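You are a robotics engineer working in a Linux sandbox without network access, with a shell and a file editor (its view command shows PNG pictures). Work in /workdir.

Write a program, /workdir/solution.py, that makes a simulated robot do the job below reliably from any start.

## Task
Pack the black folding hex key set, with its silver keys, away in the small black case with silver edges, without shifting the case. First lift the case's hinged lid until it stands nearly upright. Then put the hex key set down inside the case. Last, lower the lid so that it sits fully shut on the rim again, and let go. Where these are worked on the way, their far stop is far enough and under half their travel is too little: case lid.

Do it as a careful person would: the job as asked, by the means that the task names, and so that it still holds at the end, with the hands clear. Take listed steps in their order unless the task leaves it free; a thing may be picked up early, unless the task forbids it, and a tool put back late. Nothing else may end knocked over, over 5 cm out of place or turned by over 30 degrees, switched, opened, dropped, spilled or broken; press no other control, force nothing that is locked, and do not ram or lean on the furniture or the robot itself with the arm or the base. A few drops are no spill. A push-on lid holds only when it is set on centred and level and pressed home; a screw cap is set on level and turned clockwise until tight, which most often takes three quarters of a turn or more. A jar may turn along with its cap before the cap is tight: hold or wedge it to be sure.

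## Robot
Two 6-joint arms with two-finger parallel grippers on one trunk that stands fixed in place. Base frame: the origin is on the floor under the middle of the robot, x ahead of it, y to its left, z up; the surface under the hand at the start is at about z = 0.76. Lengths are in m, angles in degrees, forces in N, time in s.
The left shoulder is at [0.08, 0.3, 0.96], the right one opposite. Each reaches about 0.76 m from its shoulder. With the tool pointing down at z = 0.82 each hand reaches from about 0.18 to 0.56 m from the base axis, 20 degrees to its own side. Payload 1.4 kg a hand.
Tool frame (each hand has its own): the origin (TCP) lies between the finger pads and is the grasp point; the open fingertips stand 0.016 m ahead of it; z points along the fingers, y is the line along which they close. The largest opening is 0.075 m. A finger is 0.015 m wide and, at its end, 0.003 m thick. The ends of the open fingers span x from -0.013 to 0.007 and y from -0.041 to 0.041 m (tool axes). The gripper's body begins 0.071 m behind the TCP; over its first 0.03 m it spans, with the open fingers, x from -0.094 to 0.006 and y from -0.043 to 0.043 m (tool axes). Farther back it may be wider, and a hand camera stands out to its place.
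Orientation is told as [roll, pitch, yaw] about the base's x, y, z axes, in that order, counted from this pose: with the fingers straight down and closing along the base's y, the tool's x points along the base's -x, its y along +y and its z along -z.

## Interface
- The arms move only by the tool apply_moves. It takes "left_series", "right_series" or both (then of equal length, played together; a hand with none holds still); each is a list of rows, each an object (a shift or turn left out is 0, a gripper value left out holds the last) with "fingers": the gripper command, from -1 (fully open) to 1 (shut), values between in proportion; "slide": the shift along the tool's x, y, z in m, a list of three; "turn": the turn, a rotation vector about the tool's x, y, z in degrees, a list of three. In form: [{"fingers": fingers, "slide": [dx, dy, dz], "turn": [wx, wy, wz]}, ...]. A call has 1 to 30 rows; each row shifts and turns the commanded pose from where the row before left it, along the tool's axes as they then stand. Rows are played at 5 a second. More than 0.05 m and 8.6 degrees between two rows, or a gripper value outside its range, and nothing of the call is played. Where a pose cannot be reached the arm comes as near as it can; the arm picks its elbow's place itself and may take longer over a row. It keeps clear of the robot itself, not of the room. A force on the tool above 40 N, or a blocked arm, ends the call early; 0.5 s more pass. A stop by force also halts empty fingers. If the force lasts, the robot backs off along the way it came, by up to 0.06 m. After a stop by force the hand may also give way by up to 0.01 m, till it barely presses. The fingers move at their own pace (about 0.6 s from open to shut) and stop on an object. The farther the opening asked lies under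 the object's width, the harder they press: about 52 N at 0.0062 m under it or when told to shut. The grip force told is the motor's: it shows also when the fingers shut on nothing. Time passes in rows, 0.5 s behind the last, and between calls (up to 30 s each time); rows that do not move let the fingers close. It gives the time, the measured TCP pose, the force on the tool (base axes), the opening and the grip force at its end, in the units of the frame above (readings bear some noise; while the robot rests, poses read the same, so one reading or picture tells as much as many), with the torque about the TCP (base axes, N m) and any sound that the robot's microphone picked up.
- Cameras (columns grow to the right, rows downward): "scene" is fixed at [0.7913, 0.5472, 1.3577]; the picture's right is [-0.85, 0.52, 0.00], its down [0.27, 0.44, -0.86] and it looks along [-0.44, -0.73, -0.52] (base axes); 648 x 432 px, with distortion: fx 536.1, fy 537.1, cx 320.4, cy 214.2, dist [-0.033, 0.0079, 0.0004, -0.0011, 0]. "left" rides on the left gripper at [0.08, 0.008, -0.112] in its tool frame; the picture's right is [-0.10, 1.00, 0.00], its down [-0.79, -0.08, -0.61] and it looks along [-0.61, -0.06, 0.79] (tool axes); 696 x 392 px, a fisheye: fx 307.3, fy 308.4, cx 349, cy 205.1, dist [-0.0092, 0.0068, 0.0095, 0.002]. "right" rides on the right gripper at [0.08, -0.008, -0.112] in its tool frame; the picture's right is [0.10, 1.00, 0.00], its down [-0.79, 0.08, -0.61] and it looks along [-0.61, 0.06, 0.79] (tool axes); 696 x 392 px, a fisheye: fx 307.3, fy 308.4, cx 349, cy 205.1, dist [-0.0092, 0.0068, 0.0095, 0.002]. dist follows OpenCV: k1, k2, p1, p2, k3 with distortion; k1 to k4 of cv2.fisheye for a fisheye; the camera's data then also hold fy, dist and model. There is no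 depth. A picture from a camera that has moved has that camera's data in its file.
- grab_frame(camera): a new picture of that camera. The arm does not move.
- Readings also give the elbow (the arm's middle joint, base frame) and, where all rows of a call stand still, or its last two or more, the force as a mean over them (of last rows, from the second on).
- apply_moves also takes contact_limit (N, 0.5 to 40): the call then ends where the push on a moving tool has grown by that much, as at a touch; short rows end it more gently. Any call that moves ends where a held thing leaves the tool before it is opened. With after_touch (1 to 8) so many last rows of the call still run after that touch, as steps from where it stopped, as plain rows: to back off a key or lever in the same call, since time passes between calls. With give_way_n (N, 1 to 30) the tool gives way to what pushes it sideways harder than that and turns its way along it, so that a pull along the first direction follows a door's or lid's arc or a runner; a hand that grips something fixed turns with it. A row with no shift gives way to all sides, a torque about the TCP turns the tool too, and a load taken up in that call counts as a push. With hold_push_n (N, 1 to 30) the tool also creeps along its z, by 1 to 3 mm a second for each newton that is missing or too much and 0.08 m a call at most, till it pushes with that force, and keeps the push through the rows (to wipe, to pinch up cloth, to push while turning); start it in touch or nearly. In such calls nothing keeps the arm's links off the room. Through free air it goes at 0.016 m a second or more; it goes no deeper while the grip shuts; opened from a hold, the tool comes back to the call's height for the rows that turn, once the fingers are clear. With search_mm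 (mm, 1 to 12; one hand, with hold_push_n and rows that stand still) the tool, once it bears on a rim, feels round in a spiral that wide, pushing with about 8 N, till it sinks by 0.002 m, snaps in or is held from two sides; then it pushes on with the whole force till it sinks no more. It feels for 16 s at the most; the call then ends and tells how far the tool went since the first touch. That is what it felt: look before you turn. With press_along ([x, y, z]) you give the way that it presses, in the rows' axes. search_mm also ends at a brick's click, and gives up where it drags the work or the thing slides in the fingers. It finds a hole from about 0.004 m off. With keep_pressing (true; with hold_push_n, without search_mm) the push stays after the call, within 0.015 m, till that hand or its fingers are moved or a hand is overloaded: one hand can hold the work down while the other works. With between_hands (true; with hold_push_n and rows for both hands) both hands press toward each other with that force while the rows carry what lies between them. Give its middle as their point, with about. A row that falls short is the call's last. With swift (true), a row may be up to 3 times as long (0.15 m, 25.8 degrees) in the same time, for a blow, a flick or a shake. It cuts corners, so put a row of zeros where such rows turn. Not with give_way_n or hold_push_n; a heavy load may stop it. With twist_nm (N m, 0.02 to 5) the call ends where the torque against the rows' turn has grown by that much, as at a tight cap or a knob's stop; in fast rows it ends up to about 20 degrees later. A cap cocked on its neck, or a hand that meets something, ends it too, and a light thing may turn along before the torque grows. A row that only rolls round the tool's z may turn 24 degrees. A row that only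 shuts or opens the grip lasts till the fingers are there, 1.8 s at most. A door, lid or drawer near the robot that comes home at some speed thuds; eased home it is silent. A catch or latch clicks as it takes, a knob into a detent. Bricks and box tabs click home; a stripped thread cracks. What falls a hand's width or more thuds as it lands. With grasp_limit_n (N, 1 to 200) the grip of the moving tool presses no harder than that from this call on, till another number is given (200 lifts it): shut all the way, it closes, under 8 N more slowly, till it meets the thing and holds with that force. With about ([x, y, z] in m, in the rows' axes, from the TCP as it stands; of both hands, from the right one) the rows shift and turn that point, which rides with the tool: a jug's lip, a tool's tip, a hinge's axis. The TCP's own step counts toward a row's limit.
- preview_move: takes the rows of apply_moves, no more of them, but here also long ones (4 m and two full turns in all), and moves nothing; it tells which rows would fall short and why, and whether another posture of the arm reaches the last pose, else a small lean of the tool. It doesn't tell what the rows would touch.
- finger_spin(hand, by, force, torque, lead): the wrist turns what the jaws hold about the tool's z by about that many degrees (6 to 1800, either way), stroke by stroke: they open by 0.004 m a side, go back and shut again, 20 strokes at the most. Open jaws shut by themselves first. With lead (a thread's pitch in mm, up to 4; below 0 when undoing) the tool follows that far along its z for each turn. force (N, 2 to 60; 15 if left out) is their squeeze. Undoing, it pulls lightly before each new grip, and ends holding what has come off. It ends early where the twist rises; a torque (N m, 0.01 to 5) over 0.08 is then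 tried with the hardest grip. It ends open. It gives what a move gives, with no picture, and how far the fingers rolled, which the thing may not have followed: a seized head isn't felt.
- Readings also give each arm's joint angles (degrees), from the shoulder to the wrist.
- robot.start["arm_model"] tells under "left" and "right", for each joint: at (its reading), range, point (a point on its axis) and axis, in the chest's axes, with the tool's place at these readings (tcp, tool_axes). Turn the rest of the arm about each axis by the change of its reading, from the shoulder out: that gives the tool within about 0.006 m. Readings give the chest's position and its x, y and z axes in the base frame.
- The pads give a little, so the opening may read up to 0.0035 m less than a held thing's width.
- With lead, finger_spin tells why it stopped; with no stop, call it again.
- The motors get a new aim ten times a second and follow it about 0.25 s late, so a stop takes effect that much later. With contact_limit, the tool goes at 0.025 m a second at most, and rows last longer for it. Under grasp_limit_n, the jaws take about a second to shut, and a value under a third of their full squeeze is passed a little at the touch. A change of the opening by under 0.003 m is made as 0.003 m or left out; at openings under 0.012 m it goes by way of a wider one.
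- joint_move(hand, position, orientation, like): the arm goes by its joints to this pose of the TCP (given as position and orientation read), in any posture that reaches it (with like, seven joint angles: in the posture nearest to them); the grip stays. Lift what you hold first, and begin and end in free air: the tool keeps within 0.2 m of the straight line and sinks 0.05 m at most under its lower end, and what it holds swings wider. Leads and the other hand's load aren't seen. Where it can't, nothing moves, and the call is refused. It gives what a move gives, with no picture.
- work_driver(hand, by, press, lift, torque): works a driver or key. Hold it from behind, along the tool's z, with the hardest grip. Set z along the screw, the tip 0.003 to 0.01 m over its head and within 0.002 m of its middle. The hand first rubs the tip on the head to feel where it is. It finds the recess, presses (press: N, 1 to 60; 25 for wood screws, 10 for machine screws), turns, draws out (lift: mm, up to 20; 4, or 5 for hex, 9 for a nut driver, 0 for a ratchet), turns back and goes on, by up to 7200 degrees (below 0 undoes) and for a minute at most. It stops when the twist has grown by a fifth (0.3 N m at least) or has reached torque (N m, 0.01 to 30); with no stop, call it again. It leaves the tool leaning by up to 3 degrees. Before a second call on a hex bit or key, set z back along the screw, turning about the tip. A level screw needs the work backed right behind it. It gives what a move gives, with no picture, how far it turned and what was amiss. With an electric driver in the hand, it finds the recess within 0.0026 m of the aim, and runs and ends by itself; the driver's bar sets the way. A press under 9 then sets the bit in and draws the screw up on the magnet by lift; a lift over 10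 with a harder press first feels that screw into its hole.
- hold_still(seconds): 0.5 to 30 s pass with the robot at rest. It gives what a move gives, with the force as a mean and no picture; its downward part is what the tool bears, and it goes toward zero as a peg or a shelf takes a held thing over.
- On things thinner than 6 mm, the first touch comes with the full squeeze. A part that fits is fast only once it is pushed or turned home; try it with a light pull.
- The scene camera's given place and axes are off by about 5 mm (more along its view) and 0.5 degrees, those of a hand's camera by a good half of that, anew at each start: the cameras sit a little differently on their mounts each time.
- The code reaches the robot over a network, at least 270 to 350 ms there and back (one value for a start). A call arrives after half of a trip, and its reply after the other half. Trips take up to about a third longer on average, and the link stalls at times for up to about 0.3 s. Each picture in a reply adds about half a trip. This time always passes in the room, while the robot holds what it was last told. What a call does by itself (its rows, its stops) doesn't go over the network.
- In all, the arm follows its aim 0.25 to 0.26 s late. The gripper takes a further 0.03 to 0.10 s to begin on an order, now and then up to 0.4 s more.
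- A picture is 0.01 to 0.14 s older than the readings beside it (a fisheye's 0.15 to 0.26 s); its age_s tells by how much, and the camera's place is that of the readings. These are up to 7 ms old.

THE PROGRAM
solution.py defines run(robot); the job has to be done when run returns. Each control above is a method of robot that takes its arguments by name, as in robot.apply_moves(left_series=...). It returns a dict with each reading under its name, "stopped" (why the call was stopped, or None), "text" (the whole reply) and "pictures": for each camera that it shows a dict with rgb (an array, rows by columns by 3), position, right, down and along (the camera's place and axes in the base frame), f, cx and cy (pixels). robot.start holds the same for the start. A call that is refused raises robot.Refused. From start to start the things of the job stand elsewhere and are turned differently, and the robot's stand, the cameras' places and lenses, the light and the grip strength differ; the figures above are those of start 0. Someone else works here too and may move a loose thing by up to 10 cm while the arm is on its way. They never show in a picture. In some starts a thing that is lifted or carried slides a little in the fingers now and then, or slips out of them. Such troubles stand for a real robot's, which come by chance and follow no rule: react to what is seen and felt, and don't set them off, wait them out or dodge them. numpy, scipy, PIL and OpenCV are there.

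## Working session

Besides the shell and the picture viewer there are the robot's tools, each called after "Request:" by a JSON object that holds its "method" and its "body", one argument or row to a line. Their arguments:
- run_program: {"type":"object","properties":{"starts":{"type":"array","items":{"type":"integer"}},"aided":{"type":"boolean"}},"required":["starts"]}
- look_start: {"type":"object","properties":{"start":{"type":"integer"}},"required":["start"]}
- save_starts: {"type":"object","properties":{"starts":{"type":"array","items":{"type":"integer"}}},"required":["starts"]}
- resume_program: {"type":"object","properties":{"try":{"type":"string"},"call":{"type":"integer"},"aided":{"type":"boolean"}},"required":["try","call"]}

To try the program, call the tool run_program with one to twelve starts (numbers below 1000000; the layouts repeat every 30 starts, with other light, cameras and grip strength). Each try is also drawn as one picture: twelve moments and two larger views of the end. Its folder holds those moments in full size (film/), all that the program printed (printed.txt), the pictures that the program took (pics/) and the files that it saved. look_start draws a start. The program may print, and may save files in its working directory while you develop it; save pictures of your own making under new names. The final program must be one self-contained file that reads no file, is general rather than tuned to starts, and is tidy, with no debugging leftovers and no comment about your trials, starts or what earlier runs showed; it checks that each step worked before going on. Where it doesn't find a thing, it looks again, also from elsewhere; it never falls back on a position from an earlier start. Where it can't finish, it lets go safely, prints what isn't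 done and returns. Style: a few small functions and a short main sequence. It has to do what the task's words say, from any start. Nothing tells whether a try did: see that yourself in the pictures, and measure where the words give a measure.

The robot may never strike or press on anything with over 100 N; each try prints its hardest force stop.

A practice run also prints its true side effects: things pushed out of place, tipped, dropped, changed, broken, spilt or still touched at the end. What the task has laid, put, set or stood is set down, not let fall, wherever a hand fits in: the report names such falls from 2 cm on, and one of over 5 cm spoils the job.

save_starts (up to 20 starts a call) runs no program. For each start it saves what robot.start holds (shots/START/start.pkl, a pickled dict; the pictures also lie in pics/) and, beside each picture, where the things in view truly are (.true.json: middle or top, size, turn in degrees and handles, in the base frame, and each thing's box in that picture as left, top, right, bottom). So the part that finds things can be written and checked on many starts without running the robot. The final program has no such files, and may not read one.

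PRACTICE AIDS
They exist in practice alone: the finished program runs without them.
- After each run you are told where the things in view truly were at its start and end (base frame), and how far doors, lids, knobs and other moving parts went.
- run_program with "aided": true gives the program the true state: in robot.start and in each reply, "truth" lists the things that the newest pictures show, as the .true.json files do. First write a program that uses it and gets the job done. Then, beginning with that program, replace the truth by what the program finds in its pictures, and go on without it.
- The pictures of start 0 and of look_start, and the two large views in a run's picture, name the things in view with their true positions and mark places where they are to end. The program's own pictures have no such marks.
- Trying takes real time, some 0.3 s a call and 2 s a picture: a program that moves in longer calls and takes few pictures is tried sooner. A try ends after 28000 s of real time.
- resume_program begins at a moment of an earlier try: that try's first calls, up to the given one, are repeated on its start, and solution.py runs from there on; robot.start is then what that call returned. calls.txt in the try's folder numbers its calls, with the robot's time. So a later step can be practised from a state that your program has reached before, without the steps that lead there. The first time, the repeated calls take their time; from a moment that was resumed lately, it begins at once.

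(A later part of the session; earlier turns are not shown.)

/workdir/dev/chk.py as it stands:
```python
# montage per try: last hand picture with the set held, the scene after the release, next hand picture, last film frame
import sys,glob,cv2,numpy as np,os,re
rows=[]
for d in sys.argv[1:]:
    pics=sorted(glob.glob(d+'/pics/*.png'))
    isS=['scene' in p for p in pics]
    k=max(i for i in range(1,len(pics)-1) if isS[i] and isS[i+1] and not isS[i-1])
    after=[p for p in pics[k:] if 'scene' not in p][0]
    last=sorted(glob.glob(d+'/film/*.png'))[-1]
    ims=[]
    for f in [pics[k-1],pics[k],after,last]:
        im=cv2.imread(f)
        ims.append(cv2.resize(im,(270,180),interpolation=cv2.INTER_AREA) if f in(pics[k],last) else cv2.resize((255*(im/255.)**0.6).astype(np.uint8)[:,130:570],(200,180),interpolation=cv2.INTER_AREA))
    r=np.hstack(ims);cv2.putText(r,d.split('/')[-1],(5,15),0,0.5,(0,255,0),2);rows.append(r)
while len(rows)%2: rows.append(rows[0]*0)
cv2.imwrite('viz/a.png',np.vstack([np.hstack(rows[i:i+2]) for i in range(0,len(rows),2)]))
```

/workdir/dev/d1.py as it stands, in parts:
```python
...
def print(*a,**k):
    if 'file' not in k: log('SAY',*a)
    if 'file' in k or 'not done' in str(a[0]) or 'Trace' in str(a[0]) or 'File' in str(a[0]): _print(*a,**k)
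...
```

View /workdir/viz/b.png

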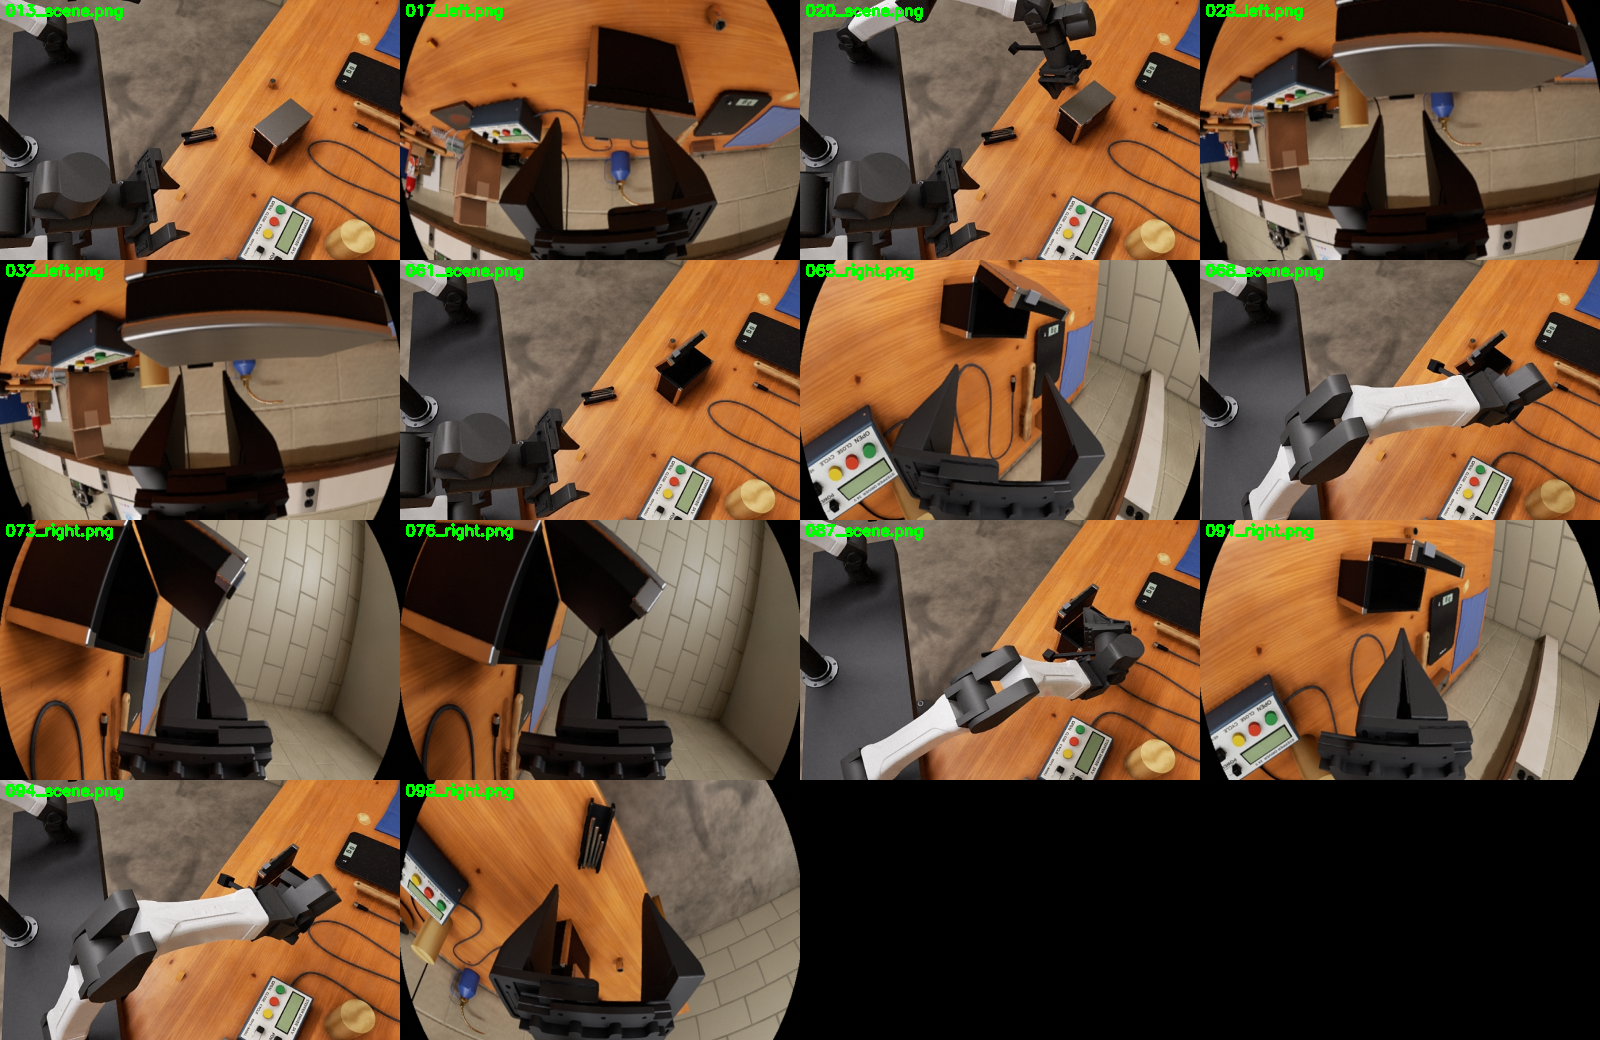

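Request:
{"method": "run_program", "body": {
  "starts": [412,413,414,415,416,417,418,419,420]
}}

```text
start 412: the program ran to its end; ended at 463 s after 178 calls; force stops 0; side effects: none; picture: runs/047_start412/film.png
truly, at the start (base frame, m): case lid middle [0.431, -0.157, 0.861], turned to -0.0 degrees (shut 0.0, open 88.0); folding hex key set middle [0.513, -0.045, 0.77], turned 46.0 degrees; instrument case middle [0.431, -0.157, 0.805], turned -149.0 degrees; mode switch middle [0.455, -0.351, 0.823], slid to 0.0 (shut 0.0, open 0.016); cycle key middle [0.482, -0.321, 0.82], slid to -0.0 (shut 0.0, open 0.003); close key middle [0.506, -0.298, 0.82], slid to -0.0 (shut 0.0, open 0.003); driver power switch middle [0.485, -0.38, 0.823], slid to 0.0 (shut 0.0, open 0.016); claw driver middle [0.502, -0.332, 0.788], turned -135.0 degrees; open key middle [0.529, -0.274, 0.82], slid to -0.0 (shut 0.0, open 0.003); steel base plate middle [0.354, -0.456, 0.766], turned -135.0 degrees; printed wedge middle [0.312, -0.169, 0.764], turned -135.0 degrees; wooden test cylinder middle [0.654, -0.378, 0.815], turned -135.0 degrees; thickest hex key middle [0.521, -0.048, 0.779], turned to 3.8 degrees (shut 0.0, open 180.0); thick hex key middle [0.519, -0.04, 0.781], turned to 9.0 degrees (shut 0.0, open 180.0); thin hex key middle [0.518, -0.034, 0.782], turned to 13.0 degrees (shut 0.0, open 180.0); thinnest hex key middle [0.517, -0.028, 0.782], turned to 17.0 degrees (shut 0.0, open 180.0)
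truly, at the end (base frame, m): case lid middle [0.429, -0.154, 0.861], turned to -0.0 degrees (shut 0.0, open 88.0); folding hex key set middle [0.42, -0.166, 0.775], turned 35.0 degrees; instrument case middle [0.429, -0.154, 0.805], turned -151.0 degrees; mode switch middle [0.455, -0.351, 0.823], slid to 0.0 (shut 0.0, open 0.016); cycle key middle [0.482, -0.321, 0.82], slid to -0.0 (shut 0.0, open 0.003); driver power switch middle [0.485, -0.38, 0.823], slid to 0.0 (shut 0.0, open 0.016); close key middle [0.506, -0.298, 0.82], slid to -0.0 (shut 0.0, open 0.003); printed wedge middle [0.312, -0.169, 0.764], turned -135.0 degrees; thick hex key middle [0.427, -0.162, 0.785], turned to 7.3 degrees (shut 0.0, open 180.0); thickest hex key middle [0.427, -0.17, 0.782], turned to -0.0 degrees (shut 0.0, open 180.0); open key middle [0.529, -0.274, 0.82], slid to -0.0 (shut 0.0, open 0.003); thin hex key middle [0.427, -0.156, 0.787], turned to 12.4 degrees (shut 0.0, open 180.0); steel base plate middle [0.354, -0.456, 0.766], turned -135.0 degrees; thinnest hex key middle [0.427, -0.15, 0.787], turned to 16.7 degrees (shut 0.0, open 180.0); claw driver middle [0.502, -0.332, 0.788], turned -135.0 degrees; plain carton middle [0.413, -0.694, 1.02], turned -107.0 degrees
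truly, parts that move: case lid turns from 0 (shut) to 88 (open) degrees: -0 at the start, -0 to 88 on the way, -0 at the end; mode switch slides from 0 (shut) to 16 (open) mm: 0 at the start, 0 to 0 on the way, 0 at the end; cycle key slides from 0 (shut) to 3 (open) mm: -0 at the start, -0 to -0 on the way, -0 at the end; close key slides from 0 (shut) to 3 (open) mm: -0 at the start, -0 to -0 on the way, -0 at the end; driver power switch slides from 0 (shut) to 16 (open) mm: 0 at the start, 0 to 0 on the way, 0 at the end; open key slides from 0 (shut) to 3 (open) mm: -0 at the start, -0 to -0 on the way, -0 at the end; thickest hex key turns from 0 (shut) to 180 (open) degrees: 3.8 at the start, 0 to 3.8 on the way, -0 at the end; thick hex key turns from 0 (shut) to 180 (open) degrees: 9 at the start, 7.3 to 9 on the way, 7.3 at the end

start 413: the program ran to its end; ended at 669 s after 259 calls; force stops 0; side effects: none; picture: runs/047_start413/film.png
truly, at the start (base frame, m): case lid middle [0.73, 0.079, 0.861], turned to -0.0 degrees (shut 0.0, open 88.0); folding hex key set middle [0.653, 0.165, 0.77], turned 42.0 degrees; instrument case middle [0.73, 0.079, 0.805], turned 60.0 degrees; mode switch middle [0.455, -0.351, 0.823], slid to 0.0 (shut 0.0, open 0.016); cycle key middle [0.482, -0.321, 0.82], slid to -0.0 (shut 0.0, open 0.003); close key middle [0.506, -0.298, 0.82], slid to -0.0 (shut 0.0, open 0.003); driver power switch middle [0.485, -0.38, 0.823], slid to 0.0 (shut 0.0, open 0.016); claw driver middle [0.502, -0.332, 0.788], turned -135.0 degrees; open key middle [0.529, -0.274, 0.82], slid to -0.0 (shut 0.0, open 0.003); steel base plate middle [0.354, -0.456, 0.766], turned -135.0 degrees; printed wedge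 middle [0.312, -0.169, 0.764], turned -135.0 degrees; wooden test cylinder middle [0.654, -0.378, 0.815], turned -135.0 degrees; thinnest hex key middle [0.658, 0.181, 0.782], turned to 17.0 degrees (shut 0.0, open 180.0); thin hex key middle [0.658, 0.176, 0.782], turned to 13.0 degrees (shut 0.0, open 180.0); thick hex key middle [0.659, 0.169, 0.781], turned to 9.0 degrees (shut 0.0, open 180.0); thickest hex key middle [0.66, 0.162, 0.779], turned to 3.8 degrees (shut 0.0, open 180.0)
truly, at the end (base frame, m): case lid middle [0.721, 0.081, 0.861], turned to -0.0 degrees (shut 0.0, open 88.0); instrument case middle [0.721, 0.082, 0.805], turned 57.0 degrees; mode switch middle [0.455, -0.351, 0.823], slid to 0.0 (shut 0.0, open 0.016); cycle key middle [0.482, -0.321, 0.82], slid to -0.0 (shut 0.0, open 0.003); driver power switch middle [0.485, -0.38, 0.823], slid to 0.0 (shut 0.0, open 0.016); close key middle [0.506, -0.298, 0.82], slid to -0.0 (shut 0.0, open 0.003); printed wedge middle [0.312, -0.169, 0.764], turned -135.0 degrees; open key middle [0.529, -0.274, 0.82], slid to -0.0 (shut 0.0, open 0.003); steel base plate middle [0.354, -0.456, 0.766], turned -135.0 degrees; claw driver middle [0.502, -0.332, 0.788], turned -135.0 degrees; plain carton middle [0.413, -0.694, 1.02], turned -107.0 degrees; supply carton middle [0.423, -0.689, 0.894], turned -107.0 degrees
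truly, parts that move: case lid turns from 0 (shut) to 88 (open) degrees: -0 at the start, -0 to 88 on the way, -0 at the end; mode switch slides from 0 (shut) to 16 (open) mm: 0 at the start, 0 to 0 on the way, 0 at the end; cycle key slides from 0 (shut) to 3 (open) mm: -0 at the start, -0 to -0 on the way, -0 at the end; close key slides from 0 (shut) to 3 (open) mm: -0 at the start, -0 to -0 on the way, -0 at the end; driver power switch slides from 0 (shut) to 16 (open) mm: 0 at the start, 0 to 0 on the way, 0 at the end; open key slides from 0 (shut) to 3 (open) mm: -0 at the start, -0 to -0 on the way, -0 at the end; thinnest hex key turns from 0 (shut) to 180 (open) degrees: 17 at the start, 0.2 to 17 on the way, 0.8 at the end; thin hex key turns from 0 (shut) to 180 (open) degrees: 13 at the start, 2.3 to 13 on the way, 3.1 at the end
opening the lid: stopped in row 7 (left hand): the held thing left the tool; the commanded pose is now the measured one
putting the hex key set in: stopped (right hand): the held thing left the tool; the commanded pose is now the measured one

start 414: the program ran to its end; ended at 467 s after 182 calls; force stops 0; side effects: none; picture: runs/047_start414/film.png
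truly, at the start (base frame, m): case lid middle [0.636, 0.032, 0.861], turned to -0.0 degrees (shut 0.0, open 88.0); folding hex key set middle [0.711, 0.146, 0.77], turned 177.0 degrees; instrument case middle [0.636, 0.032, 0.805], turned 175.0 degrees; mode switch middle [0.491, -0.386, 0.823], slid to 0.0 (shut 0.0, open 0.016); cycle key middle [0.518, -0.356, 0.82], slid to -0.0 (shut 0.0, open 0.003); close key middle [0.541, -0.333, 0.82], slid to -0.0 (shut 0.0, open 0.003); printed wedge middle [0.347, -0.204, 0.764], turned -135.0 degrees; driver power switch middle [0.52, -0.416, 0.823], slid to 0.0 (shut 0.0, open 0.016); open key middle [0.564, -0.31, 0.82], slid to -0.0 (shut 0.0, open 0.003); claw driver middle [0.537, -0.368, 0.788], turned -135.0 degrees; steel base plate middle [0.39, -0.491, 0.766], turned -135.0 degrees; wooden test cylinder middle [0.689, -0.414, 0.815], turned -135.0 degrees; thinnest hex key middle [0.696, 0.138, 0.782], turned to 17.0 degrees (shut 0.0, open 180.0); thin hex key middle [0.7, 0.142, 0.782], turned to 13.0 degrees (shut 0.0, open 180.0); thick hex key middle [0.704, 0.147, 0.781], turned to 9.0 degrees (shut 0.0, open 180.0); thickest hex key middle [0.708, 0.153, 0.779], turned to 3.8 degrees (shut 0.0, open 180.0)
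truly, at the end (base frame, m): case lid middle [0.636, 0.03, 0.861], turned to -0.0 degrees (shut 0.0, open 88.0); folding hex key set middle [0.631, 0.027, 0.775], turned 169.0 degrees; instrument case middle [0.636, 0.03, 0.805], turned 174.0 degrees; printed wedge middle [0.347, -0.204, 0.764], turned -135.0 degrees; mode switch middle [0.491, -0.386, 0.823], slid to 0.0 (shut 0.0, open 0.016); cycle key middle [0.518, -0.356, 0.82], slid to -0.0 (shut 0.0, open 0.003); close key middle [0.541, -0.333, 0.82], slid to -0.0 (shut 0.0, open 0.003); driver power switch middle [0.52, -0.416, 0.823], slid to 0.0 (shut 0.0, open 0.016); open key middle [0.564, -0.31, 0.82], slid to -0.0 (shut 0.0, open 0.003); steel base plate middle [0.39, -0.491, 0.766], turned -135.0 degrees; claw driver middle [0.537, -0.368, 0.788], turned -135.0 degrees
truly, parts that move: case lid turns from 0 (shut) to 88 (open) degrees: -0 at the start, -0 to 88 on the way, -0 at the end; mode switch slides from 0 (shut) to 16 (open) mm: 0 at the start, 0 to 0 on the way, 0 at the end; cycle key slides from 0 (shut) to 3 (open) mm: -0 at the start, -0 to -0 on the way, -0 at the end; close key slides from 0 (shut) to 3 (open) mm: -0 at the start, -0 to -0 on the way, -0 at the end; driver power switch slides from 0 (shut) to 16 (open) mm: 0 at the start, 0 to 0 on the way, 0 at the end; open key slides from 0 (shut) to 3 (open) mm: -0 at the start, -0 to -0 on the way, -0 at the end; thinnest hex key turns from 0 (shut) to 180 (open) degrees: 17 at the start, 16.5 to 17 on the way, 16.5 at the end; thin hex key turns from 0 (shut) to 180 (open) degrees: 13 at the start, 12.2 to 13 on the way, 12.2 at the end

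start 415: the program ran to its end; ended at 462 s after 185 calls; force stops 0; side effects: none; picture: runs/047_start415/film.png
truly, at the start (base frame, m): case lid middle [0.65, 0.025, 0.861], turned to -0.0 degrees (shut 0.0, open 88.0); folding hex key set middle [0.503, -0.042, 0.77], turned -147.0 degrees; instrument case middle [0.65, 0.025, 0.805], turned 89.0 degrees; mode switch middle [0.526, -0.351, 0.823], slid to 0.0 (shut 0.0, open 0.016); cycle key middle [0.553, -0.321, 0.82], slid to -0.0 (shut 0.0, open 0.003); printed wedge middle [0.383, -0.169, 0.764], turned -135.0 degrees; driver power switch middle [0.556, -0.38, 0.823], slid to 0.0 (shut 0.0, open 0.016); close key middle [0.576, -0.298, 0.82], slid to -0.0 (shut 0.0, open 0.003); steel base plate middle [0.425, -0.456, 0.766], turned -135.0 degrees; claw driver middle [0.573, -0.332, 0.788], turned -135.0 degrees; open key middle [0.6, -0.274, 0.82], slid to -0.0 (shut 0.0, open 0.003); thinnest hex key middle [0.495, -0.057, 0.782], turned to 17.0 degrees (shut 0.0, open 180.0); thin hex key middle [0.496, -0.052, 0.782], turned to 13.0 degrees (shut 0.0, open 180.0); thick hex key middle [0.496, -0.045, 0.781], turned to 9.0 degrees (shut 0.0, open 180.0); thickest hex key middle [0.496, -0.038, 0.779], turned to 3.8 degrees (shut 0.0, open 180.0); wooden test cylinder middle [0.725, -0.378, 0.815], turned -135.0 degrees
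truly, at the end (base frame, m): case lid middle [0.648, 0.025, 0.861], turned to -0.0 degrees (shut 0.0, open 88.0); instrument case middle [0.648, 0.025, 0.805], turned 89.0 degrees; mode switch middle [0.526, -0.351, 0.823], slid to 0.0 (shut 0.0, open 0.016); printed wedge middle [0.383, -0.169, 0.764], turned -135.0 degrees; cycle key middle [0.553, -0.321, 0.82], slid to -0.0 (shut 0.0, open 0.003); steel base plate middle [0.425, -0.456, 0.766], turned -135.0 degrees; driver power switch middle [0.556, -0.38, 0.823], slid to 0.0 (shut 0.0, open 0.016); close key middle [0.576, -0.298, 0.82], slid to -0.0 (shut 0.0, open 0.003); claw driver middle [0.573, -0.332, 0.788], turned -135.0 degrees; open key middle [0.6, -0.274, 0.82], slid to -0.0 (shut 0.0, open 0.003); plain carton middle [0.484, -0.694, 1.02], turned -107.0 degrees
truly, parts that move: case lid turns from 0 (shut) to 88 (open) degrees: -0 at the start, -0 to 88 on the way, -0 at the end; mode switch slides from 0 (shut) to 16 (open) mm: 0 at the start, 0 to 0 on the way, 0 at the end; cycle key slides from 0 (shut) to 3 (open) mm: -0 at the start, -0 to -0 on the way, -0 at the end; driver power switch slides from 0 (shut) to 16 (open) mm: 0 at the start, 0 to 0 on the way, 0 at the end; close key slides from 0 (shut) to 3 (open) mm: -0 at the start, -0 to -0 on the way, -0 at the end; open key slides from 0 (shut) to 3 (open) mm: -0 at the start, -0 to -0 on the way, -0 at the end; thinnest hex key turns from 0 (shut) to 180 (open) degrees: 17 at the start, 16.7 to 17 on the way, 16.7 at the end; thin hex key turns from 0 (shut) to 180 (open) degrees: 13 at the start, 12.3 to 13 on the way, 12.3 at the end
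opening the lid: stopped in row 11 (right hand): the held thing left the tool; the commanded pose is now the measured one

start 416: the program ran to its end; ended at 424 s after 175 calls; force stops 0; side effects: none; picture: runs/047_start416/film.png
truly, at the start (base frame, m): case lid middle [0.512, -0.1, 0.861], turned to -0.0 degrees (shut 0.0, open 88.0); folding hex key set middle [0.364, -0.172, 0.77], turned -138.0 degrees; instrument case middle [0.512, -0.1, 0.805], turned 162.0 degrees; mode switch middle [0.455, -0.351, 0.823], slid to 0.0 (shut 0.0, open 0.016); cycle key middle [0.482, -0.321, 0.82], slid to -0.0 (shut 0.0, open 0.003); close key middle [0.506, -0.298, 0.82], slid to -0.0 (shut 0.0, open 0.003); driver power switch middle [0.485, -0.38, 0.823], slid to 0.0 (shut 0.0, open 0.016); claw driver middle [0.502, -0.332, 0.788], turned -135.0 degrees; open key middle [0.529, -0.274, 0.82], slid to -0.0 (shut 0.0, open 0.003); thinnest hex key middle [0.359, -0.188, 0.782], turned to 17.0 degrees (shut 0.0, open 180.0); thin hex key middle [0.359, -0.183, 0.782], turned to 13.0 degrees (shut 0.0, open 180.0); thick hex key middle [0.358, -0.176, 0.781], turned to 9.0 degrees (shut 0.0, open 180.0); thickest hex key middle [0.356, -0.169, 0.779], turned to 3.8 degrees (shut 0.0, open 180.0); steel base plate middle [0.354, -0.456, 0.766], turned -135.0 degrees; printed wedge middle [0.312, -0.169, 0.764], turned -135.0 degrees; wooden test cylinder middle [0.654, -0.378, 0.815], turned -135.0 degrees
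truly, at the end (base frame, m): case lid middle [0.511, -0.101, 0.861], turned to -0.0 degrees (shut 0.0, open 88.0); folding hex key set middle [0.513, -0.109, 0.775], turned -23.0 degrees; instrument case middle [0.511, -0.101, 0.805], turned 161.0 degrees; mode switch middle [0.455, -0.351, 0.823], slid to 0.0 (shut 0.0, open 0.016); cycle key middle [0.482, -0.321, 0.82], slid to -0.0 (shut 0.0, open 0.003); driver power switch middle [0.485, -0.38, 0.823], slid to 0.0 (shut 0.0, open 0.016); close key middle [0.506, -0.298, 0.82], slid to -0.0 (shut 0.0, open 0.003); printed wedge middle [0.312, -0.169, 0.764], turned -135.0 degrees; open key middle [0.529, -0.274, 0.82], slid to -0.0 (shut 0.0, open 0.003); steel base plate middle [0.354, -0.456, 0.766], turned -135.0 degrees; claw driver middle [0.502, -0.332, 0.788], turned -135.0 degrees; thickest hex key middle [0.513, -0.117, 0.782], turned to -0.0 degrees (shut 0.0, open 180.0); thick hex key middle [0.519, -0.112, 0.785], turned to 6.6 degrees (shut 0.0, open 180.0); plain carton middle [0.413, -0.694, 1.02], turned -107.0 degrees; thin hex key middle [0.525, -0.109, 0.787], turned to 12.4 degrees (shut 0.0, open 180.0); thinnest hex key middle [0.53, -0.106, 0.787], turned to 16.7 degrees (shut 0.0, open 180.0)
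truly, parts that move: case lid turns from 0 (shut) to 88 (open) degrees: -0 at the start, -0 to 88 on the way, -0 at the end; mode switch slides from 0 (shut) to 16 (open) mm: 0 at the start, 0 to 0 on the way, 0 at the end; cycle key slides from 0 (shut) to 3 (open) mm: -0 at the start, -0 to -0 on the way, -0 at the end; close key slides from 0 (shut) to 3 (open) mm: -0 at the start, -0 to -0 on the way, -0 at the end; driver power switch slides from 0 (shut) to 16 (open) mm: 0 at the start, 0 to 0 on the way, 0 at the end; open key slides from 0 (shut) to 3 (open) mm: -0 at the start, -0 to -0 on the way, -0 at the end; thinnest hex key turns from 0 (shut) to 180 (open) degrees: 17 at the start, 16.7 to 17 on the way, 16.7 at the end; thin hex key turns from 0 (shut) to 180 (open) degrees: 13 at the start, 12.4 to 13 on the way, 12.4 at the end
opening the lid: stopped in row 9 (right hand): the held thing left the tool; the commanded pose is now the measured one

start 417: the program ran to its end; ended at 420 s after 178 calls; force stops 0; side effects: none; picture: runs/047_start417/film.png
truly, at the start (base frame, m): case lid middle [0.606, -0.075, 0.861], turned to -0.0 degrees (shut 0.0, open 88.0); folding hex key set middle [0.443, -0.013, 0.77], turned 59.0 degrees; instrument case middle [0.605, -0.075, 0.805], turned 136.0 degrees; mode switch middle [0.455, -0.351, 0.823], slid to 0.0 (shut 0.0, open 0.016); cycle key middle [0.482, -0.321, 0.82], slid to -0.0 (shut 0.0, open 0.003); close key middle [0.506, -0.298, 0.82], slid to -0.0 (shut 0.0, open 0.003); driver power switch middle [0.485, -0.38, 0.823], slid to 0.0 (shut 0.0, open 0.016); claw driver middle [0.502, -0.332, 0.788], turned -135.0 degrees; open key middle [0.529, -0.274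, 0.82], slid to -0.0 (shut 0.0, open 0.003); printed wedge middle [0.312, -0.169, 0.764], turned -135.0 degrees; steel base plate middle [0.354, -0.456, 0.766], turned -135.0 degrees; wooden test cylinder middle [0.654, -0.378, 0.815], turned -135.0 degrees; thickest hex key middle [0.451, -0.013, 0.779], turned to 3.8 degrees (shut 0.0, open 180.0); thick hex key middle [0.447, -0.007, 0.781], turned to 9.0 degrees (shut 0.0, open 180.0); thinnest hex key middle [0.443, 0.004, 0.782], turned to 17.0 degrees (shut 0.0, open 180.0); thin hex key middle [0.445, -0.001, 0.782], turned to 13.0 degrees (shut 0.0, open 180.0)
truly, at the end (base frame, m): case lid middle [0.6, -0.077, 0.861], turned to -0.0 degrees (shut 0.0, open 88.0); folding hex key set middle [0.59, -0.083, 0.775], turned -39.0 degrees; instrument case middle [0.6, -0.077, 0.805], turned 136.0 degrees; mode switch middle [0.455, -0.351, 0.823], slid to 0.0 (shut 0.0, open 0.016); cycle key middle [0.482, -0.321, 0.82], slid to -0.0 (shut 0.0, open 0.003); driver power switch middle [0.485, -0.38, 0.823], slid to 0.0 (shut 0.0, open 0.016); close key middle [0.506, -0.298, 0.82], slid to -0.0 (shut 0.0, open 0.003); printed wedge middle [0.312, -0.169, 0.764], turned -135.0 degrees; open key middle [0.529, -0.274, 0.82], slid to -0.0 (shut 0.0, open 0.003); steel base plate middle [0.354, -0.456, 0.766], turned -135.0 degrees; claw driver middle [0.502, -0.332, 0.788], turned -135.0 degrees; plain carton middle [0.413, -0.694, 1.02], turned -107.0 degrees
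truly, parts that move: case lid turns from 0 (shut) to 88 (open) degrees: -0 at the start, -0 to 88 on the way, -0 at the end; mode switch slides from 0 (shut) to 16 (open) mm: 0 at the start, 0 to 0 on the way, 0 at the end; cycle key slides from 0 (shut) to 3 (open) mm: -0 at the start, -0 to -0 on the way, -0 at the end; close key slides from 0 (shut) to 3 (open) mm: -0 at the start, -0 to -0 on the way, -0 at the end; driver power switch slides from 0 (shut) to 16 (open) mm: 0 at the start, 0 to 0 on the way, 0 at the end; open key slides from 0 (shut) to 3 (open) mm: -0 at the start, -0 to -0 on the way, -0 at the end; thickest hex key turns from 0 (shut) to 180 (open) degrees: 3.8 at the start, 0 to 3.8 on the way, -0 at the end; thick hex key turns from 0 (shut) to 180 (open) degrees: 9 at the start, 7.2 to 9 on the way, 7.2 at the end
opening the lid: stopped in row 9 (right hand): the held thing left the tool; the commanded pose is now the measured one

start 418: the program ran to its end; ended at 572 s after 209 calls; force stops 0; side effects: none; picture: runs/047_start418/film.png
truly, at the start (base frame, m): case lid middle [0.677, 0.029, 0.861], turned to -0.0 degrees (shut 0.0, open 88.0); folding hex key set middle [0.718, 0.211, 0.77], turned -73.0 degrees; instrument case middle [0.677, 0.029, 0.805], turned 39.0 degrees; mode switch middle [0.491, -0.386, 0.823], slid to 0.0 (shut 0.0, open 0.016); cycle key middle [0.518, -0.356, 0.82], slid to -0.0 (shut 0.0, open 0.003); close key middle [0.541, -0.333, 0.82], slid to -0.0 (shut 0.0, open 0.003); printed wedge middle [0.347, -0.204, 0.764], turned -135.0 degrees; open key middle [0.564, -0.31, 0.82], slid to -0.0 (shut 0.0, open 0.003); driver power switch middle [0.52, -0.416, 0.823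], slid to 0.0 (shut 0.0, open 0.016); claw driver middle [0.537, -0.368, 0.788], turned -135.0 degrees; steel base plate middle [0.39, -0.491, 0.766], turned -135.0 degrees; wooden test cylinder middle [0.689, -0.414, 0.815], turned -135.0 degrees; thickest hex key middle [0.713, 0.205, 0.779], turned to 3.8 degrees (shut 0.0, open 180.0); thick hex key middle [0.72, 0.203, 0.781], turned to 9.0 degrees (shut 0.0, open 180.0); thin hex key middle [0.726, 0.201, 0.782], turned to 13.0 degrees (shut 0.0, open 180.0); thinnest hex key middle [0.731, 0.199, 0.782], turned to 17.0 degrees (shut 0.0, open 180.0)
truly, at the end (base frame, m): case lid middle [0.671, 0.028, 0.861], turned to -0.0 degrees (shut 0.0, open 88.0); instrument case middle [0.671, 0.029, 0.805], turned 37.0 degrees; printed wedge middle [0.347, -0.204, 0.764], turned -135.0 degrees; mode switch middle [0.491, -0.386, 0.823], slid to 0.0 (shut 0.0, open 0.016); cycle key middle [0.518, -0.356, 0.82], slid to -0.0 (shut 0.0, open 0.003); close key middle [0.541, -0.333, 0.82], slid to -0.0 (shut 0.0, open 0.003); driver power switch middle [0.52, -0.416, 0.823], slid to 0.0 (shut 0.0, open 0.016); open key middle [0.564, -0.31, 0.82], slid to -0.0 (shut 0.0, open 0.003); steel base plate middle [0.39, -0.491, 0.766], turned -135.0 degrees; claw driver middle [0.537, -0.368, 0.788], turned -135.0 degrees
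truly, parts that move: case lid turns from 0 (shut) to 88 (open) degrees: -0 at the start, -0 to 88 on the way, -0 at the end; mode switch slides from 0 (shut) to 16 (open) mm: 0 at the start, 0 to 0 on the way, 0 at the end; cycle key slides from 0 (shut) to 3 (open) mm: -0 at the start, -0 to -0 on the way, -0 at the end; close key slides from 0 (shut) to 3 (open) mm: -0 at the start, -0 to -0 on the way, -0 at the end; open key slides from 0 (shut) to 3 (open) mm: -0 at the start, -0 to -0 on the way, -0 at the end; driver power switch slides from 0 (shut) to 16 (open) mm: 0 at the start, 0 to 0 on the way, 0 at the end; thickest hex key turns from 0 (shut) to 180 (open) degrees: 3.8 at the start, -0 to 3.8 on the way, -0 at the end; thick hex key turns from 0 (shut) to 180 (open) degrees: 9 at the start, 6.5 to 9 on the way, 6.5 at the end
opening the lid: stopped in row 7 (left hand): the held thing left the tool; the commanded pose is now the measured one

start 419: the program ran to its end; ended at 463 s after 190 calls; force stops 0; side effects: none; picture: runs/047_start419/film.png
truly, at the start (base frame, m): case lid middle [0.37, -0.176, 0.861], turned to -0.0 degrees (shut 0.0, open 88.0); folding hex key set middle [0.436, 0.012, 0.77], turned 6.0 degrees; instrument case middle [0.37, -0.176, 0.805], turned 53.0 degrees; mode switch middle [0.42, -0.315, 0.823], slid to 0.0 (shut 0.0, open 0.016); cycle key middle [0.447, -0.286, 0.82], slid to -0.0 (shut 0.0, open 0.003); driver power switch middle [0.45, -0.345, 0.823], slid to 0.0 (shut 0.0, open 0.016); close key middle [0.47, -0.262, 0.82], slid to -0.0 (shut 0.0, open 0.003); claw driver middle [0.467, -0.297, 0.788], turned -135.0 degrees; open key middle [0.494, -0.239, 0.82], slid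 to -0.0 (shut 0.0, open 0.003); steel base plate middle [0.319, -0.421, 0.766], turned -135.0 degrees; wooden test cylinder middle [0.619, -0.343, 0.815], turned -135.0 degrees; printed wedge middle [0.276, -0.134, 0.764], turned -135.0 degrees; socket middle [0.528, 0.061, 0.774], turned -135.0 degrees; driver mains cord middle [0.667, -0.416, 0.917]; flat mailer middle [0.403, -0.576, 0.781], turned -107.0 degrees; thinnest hex key middle [0.45, 0.022, 0.782], turned to 17.0 degrees (shut 0.0, open 180.0)
truly, at the end (base frame, m): case lid middle [0.408, -0.193, 0.861], turned to -0.0 degrees (shut 0.0, open 88.0); instrument case middle [0.407, -0.193, 0.805], turned 55.0 degrees; mode switch middle [0.42, -0.315, 0.823], slid to 0.0 (shut 0.0, open 0.016); cycle key middle [0.447, -0.286, 0.82], slid to -0.0 (shut 0.0, open 0.003); driver power switch middle [0.45, -0.345, 0.823], slid to 0.0 (shut 0.0, open 0.016); close key middle [0.47, -0.262, 0.82], slid to -0.0 (shut 0.0, open 0.003); open key middle [0.494, -0.239, 0.82], slid to -0.0 (shut 0.0, open 0.003); steel base plate middle [0.319, -0.421, 0.766], turned -135.0 degrees; claw driver middle [0.467, -0.297, 0.788], turned -135.0 degrees; printed wedge middle [0.276, -0.134, 0.764], turned -135.0 degrees; plain carton middle [0.378, -0.658, 1.02], turned -107.0 degrees; supply carton middle [0.388, -0.654, 0.894], turned -107.0 degrees; flat mailer middle [0.403, -0.576, 0.781], turned -107.0 degrees; wooden test cylinder middle [0.619, -0.343, 0.815], turned -135.0 degrees; driver mains cord middle [0.667, -0.416, 0.917]; socket middle [0.528, 0.061, 0.774], turned -135.0 degrees
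truly, parts that move: case lid turns from 0 (shut) to 88 (open) degrees: -0 at the start, -0 to 88 on the way, -0 at the end; mode switch slides from 0 (shut) to 16 (open) mm: 0 at the start, 0 to 0 on the way, 0 at the end; cycle key slides from 0 (shut) to 3 (open) mm: -0 at the start, -0 to -0 on the way, -0 at the end; driver power switch slides from 0 (shut) to 16 (open) mm: 0 at the start, 0 to 0 on the way, 0 at the end; close key slides from 0 (shut) to 3 (open) mm: -0 at the start, -0 to -0 on the way, -0 at the end; open key slides from 0 (shut) to 3 (open) mm: -0 at the start, -0 to -0 on the way, -0 at the end; thinnest hex key turns from 0 (shut) to 180 (open) degrees: 17 at the start, 16.7 to 17 on the way, 16.7 at the end; thickest hex key turns from 0 (shut) to 180 (open) degrees: 3.8 at the start, 0 to 3.8 on the way, -0 at the end
opening the lid: the case was not clearly seen from close by
opening the lid: the case has been moved

start 420: the program ran to its end; ended at 405 s after 178 calls; force stops 0; side effects: none; picture: runs/047_start420/film.png
truly, at the start (base frame, m): case lid middle [0.579, -0.156, 0.861], turned to -0.0 degrees (shut 0.0, open 88.0); folding hex key set middle [0.494, -0.081, 0.77], turned 175.0 degrees; instrument case middle [0.579, -0.156, 0.805], turned -135.0 degrees; mode switch middle [0.526, -0.351, 0.823], slid to 0.0 (shut 0.0, open 0.016); cycle key middle [0.553, -0.321, 0.82], slid to -0.0 (shut 0.0, open 0.003); printed wedge middle [0.383, -0.169, 0.764], turned -135.0 degrees; driver power switch middle [0.556, -0.38, 0.823], slid to 0.0 (shut 0.0, open 0.016); close key middle [0.576, -0.298, 0.82], slid to -0.0 (shut 0.0, open 0.003); steel base plate middle [0.425, -0.456, 0.766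], turned -135.0 degrees; claw driver middle [0.573, -0.332, 0.788], turned -135.0 degrees; open key middle [0.6, -0.274, 0.82], slid to -0.0 (shut 0.0, open 0.003); thinnest hex key middle [0.479, -0.089, 0.782], turned to 17.0 degrees (shut 0.0, open 180.0); thin hex key middle [0.483, -0.085, 0.782], turned to 13.0 degrees (shut 0.0, open 180.0); thick hex key middle [0.487, -0.08, 0.781], turned to 9.0 degrees (shut 0.0, open 180.0); thickest hex key middle [0.491, -0.074, 0.779], turned to 3.8 degrees (shut 0.0, open 180.0); flat mailer middle [0.509, -0.612, 0.781], turned -107.0 degrees
truly, at the end (base frame, m): case lid middle [0.578, -0.156, 0.861], turned to -0.0 degrees (shut 0.0, open 88.0); folding hex key set middle [0.576, -0.175, 0.775], turned -130.0 degrees; instrument case middle [0.578, -0.157, 0.805], turned -135.0 degrees; mode switch middle [0.526, -0.351, 0.823], slid to 0.0 (shut 0.0, open 0.016); printed wedge middle [0.383, -0.169, 0.764], turned -135.0 degrees; cycle key middle [0.553, -0.321, 0.82], slid to -0.0 (shut 0.0, open 0.003); steel base plate middle [0.425, -0.456, 0.766], turned -135.0 degrees; driver power switch middle [0.556, -0.38, 0.823], slid to 0.0 (shut 0.0, open 0.016); close key middle [0.576, -0.298, 0.82], slid to -0.0 (shut 0.0, open 0.003); open key middle [0.6, -0.274, 0.82], slid to -0.0 (shut 0.0, open 0.003); claw driver middle [0.573, -0.332, 0.788], turned -135.0 degrees; thinnest hex key middle [0.574, -0.192, 0.787], turned to 16.7 degrees (shut 0.0, open 180.0); thin hex key middle [0.573, -0.186, 0.787], turned to 12.4 degrees (shut 0.0, open 180.0); thick hex key middle [0.571, -0.18, 0.785], turned to 7.1 degrees (shut 0.0, open 180.0); thickest hex key middle [0.569, -0.173, 0.782], turned to -0.0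 degrees (shut 0.0, open 180.0); plain carton middle [0.484, -0.694, 1.02], turned -107.0 degrees
truly, parts that move: case lid turns from 0 (shut) to 88 (open) degrees: -0 at the start, -0 to 88 on the way, -0 at the end; mode switch slides from 0 (shut) to 16 (open) mm: 0 at the start, 0 to 0 on the way, 0 at the end; cycle key slides from 0 (shut) to 3 (open) mm: -0 at the start, -0 to -0 on the way, -0 at the end; driver power switch slides from 0 (shut) to 16 (open) mm: 0 at the start, 0 to 0 on the way, 0 at the end; close key slides from 0 (shut) to 3 (open) mm: -0 at the start, -0 to -0 on the way, -0 at the end; open key slides from 0 (shut) to 3 (open) mm: -0 at the start, -0 to -0 on the way, -0 at the end; thinnest hex key turns from 0 (shut) to 180 (open) degrees: 17 at the start, 16.7 to 17 on the way, 16.7 at the end; thin hex key turns from 0 (shut) to 180 (open) degrees: 13 at the start, 12.4 to 13 on the way, 12.4 at the end
```

```bash
cd /workdir; python3 dev/chk.py runs/047_start4{12,13,14,15,16,17,18,19,20}
python3 - <<'E'
import cv2,numpy as np,glob
fs=sorted(glob.glob('/workdir/runs/047_start413/pics/*.png'))
fs=[f for f in fs if 100<int(f.split('/')[-1][:3])<262]
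print(len(fs))
ims=[]
for f in fs:
    im=cv2.imread(f)
    if 'scene' not in f: im=(255*(im/255.)**0.6).astype(np.uint8)
    im=cv2.resize(im,(270,170),interpolation=cv2.INTER_AREA);cv2.putText(im,f.split('/')[-1],(5,15),0,0.5,(0,255,0),2);ims.append(im)
while len(ims)%7: ims.append(ims[0]*0)
cv2.imwrite('/workdir/viz/b.png',np.vstack([np.hstack(ims[i:i+7]) for i in range(0,len(ims),7)]))
E
```

```text
44
```

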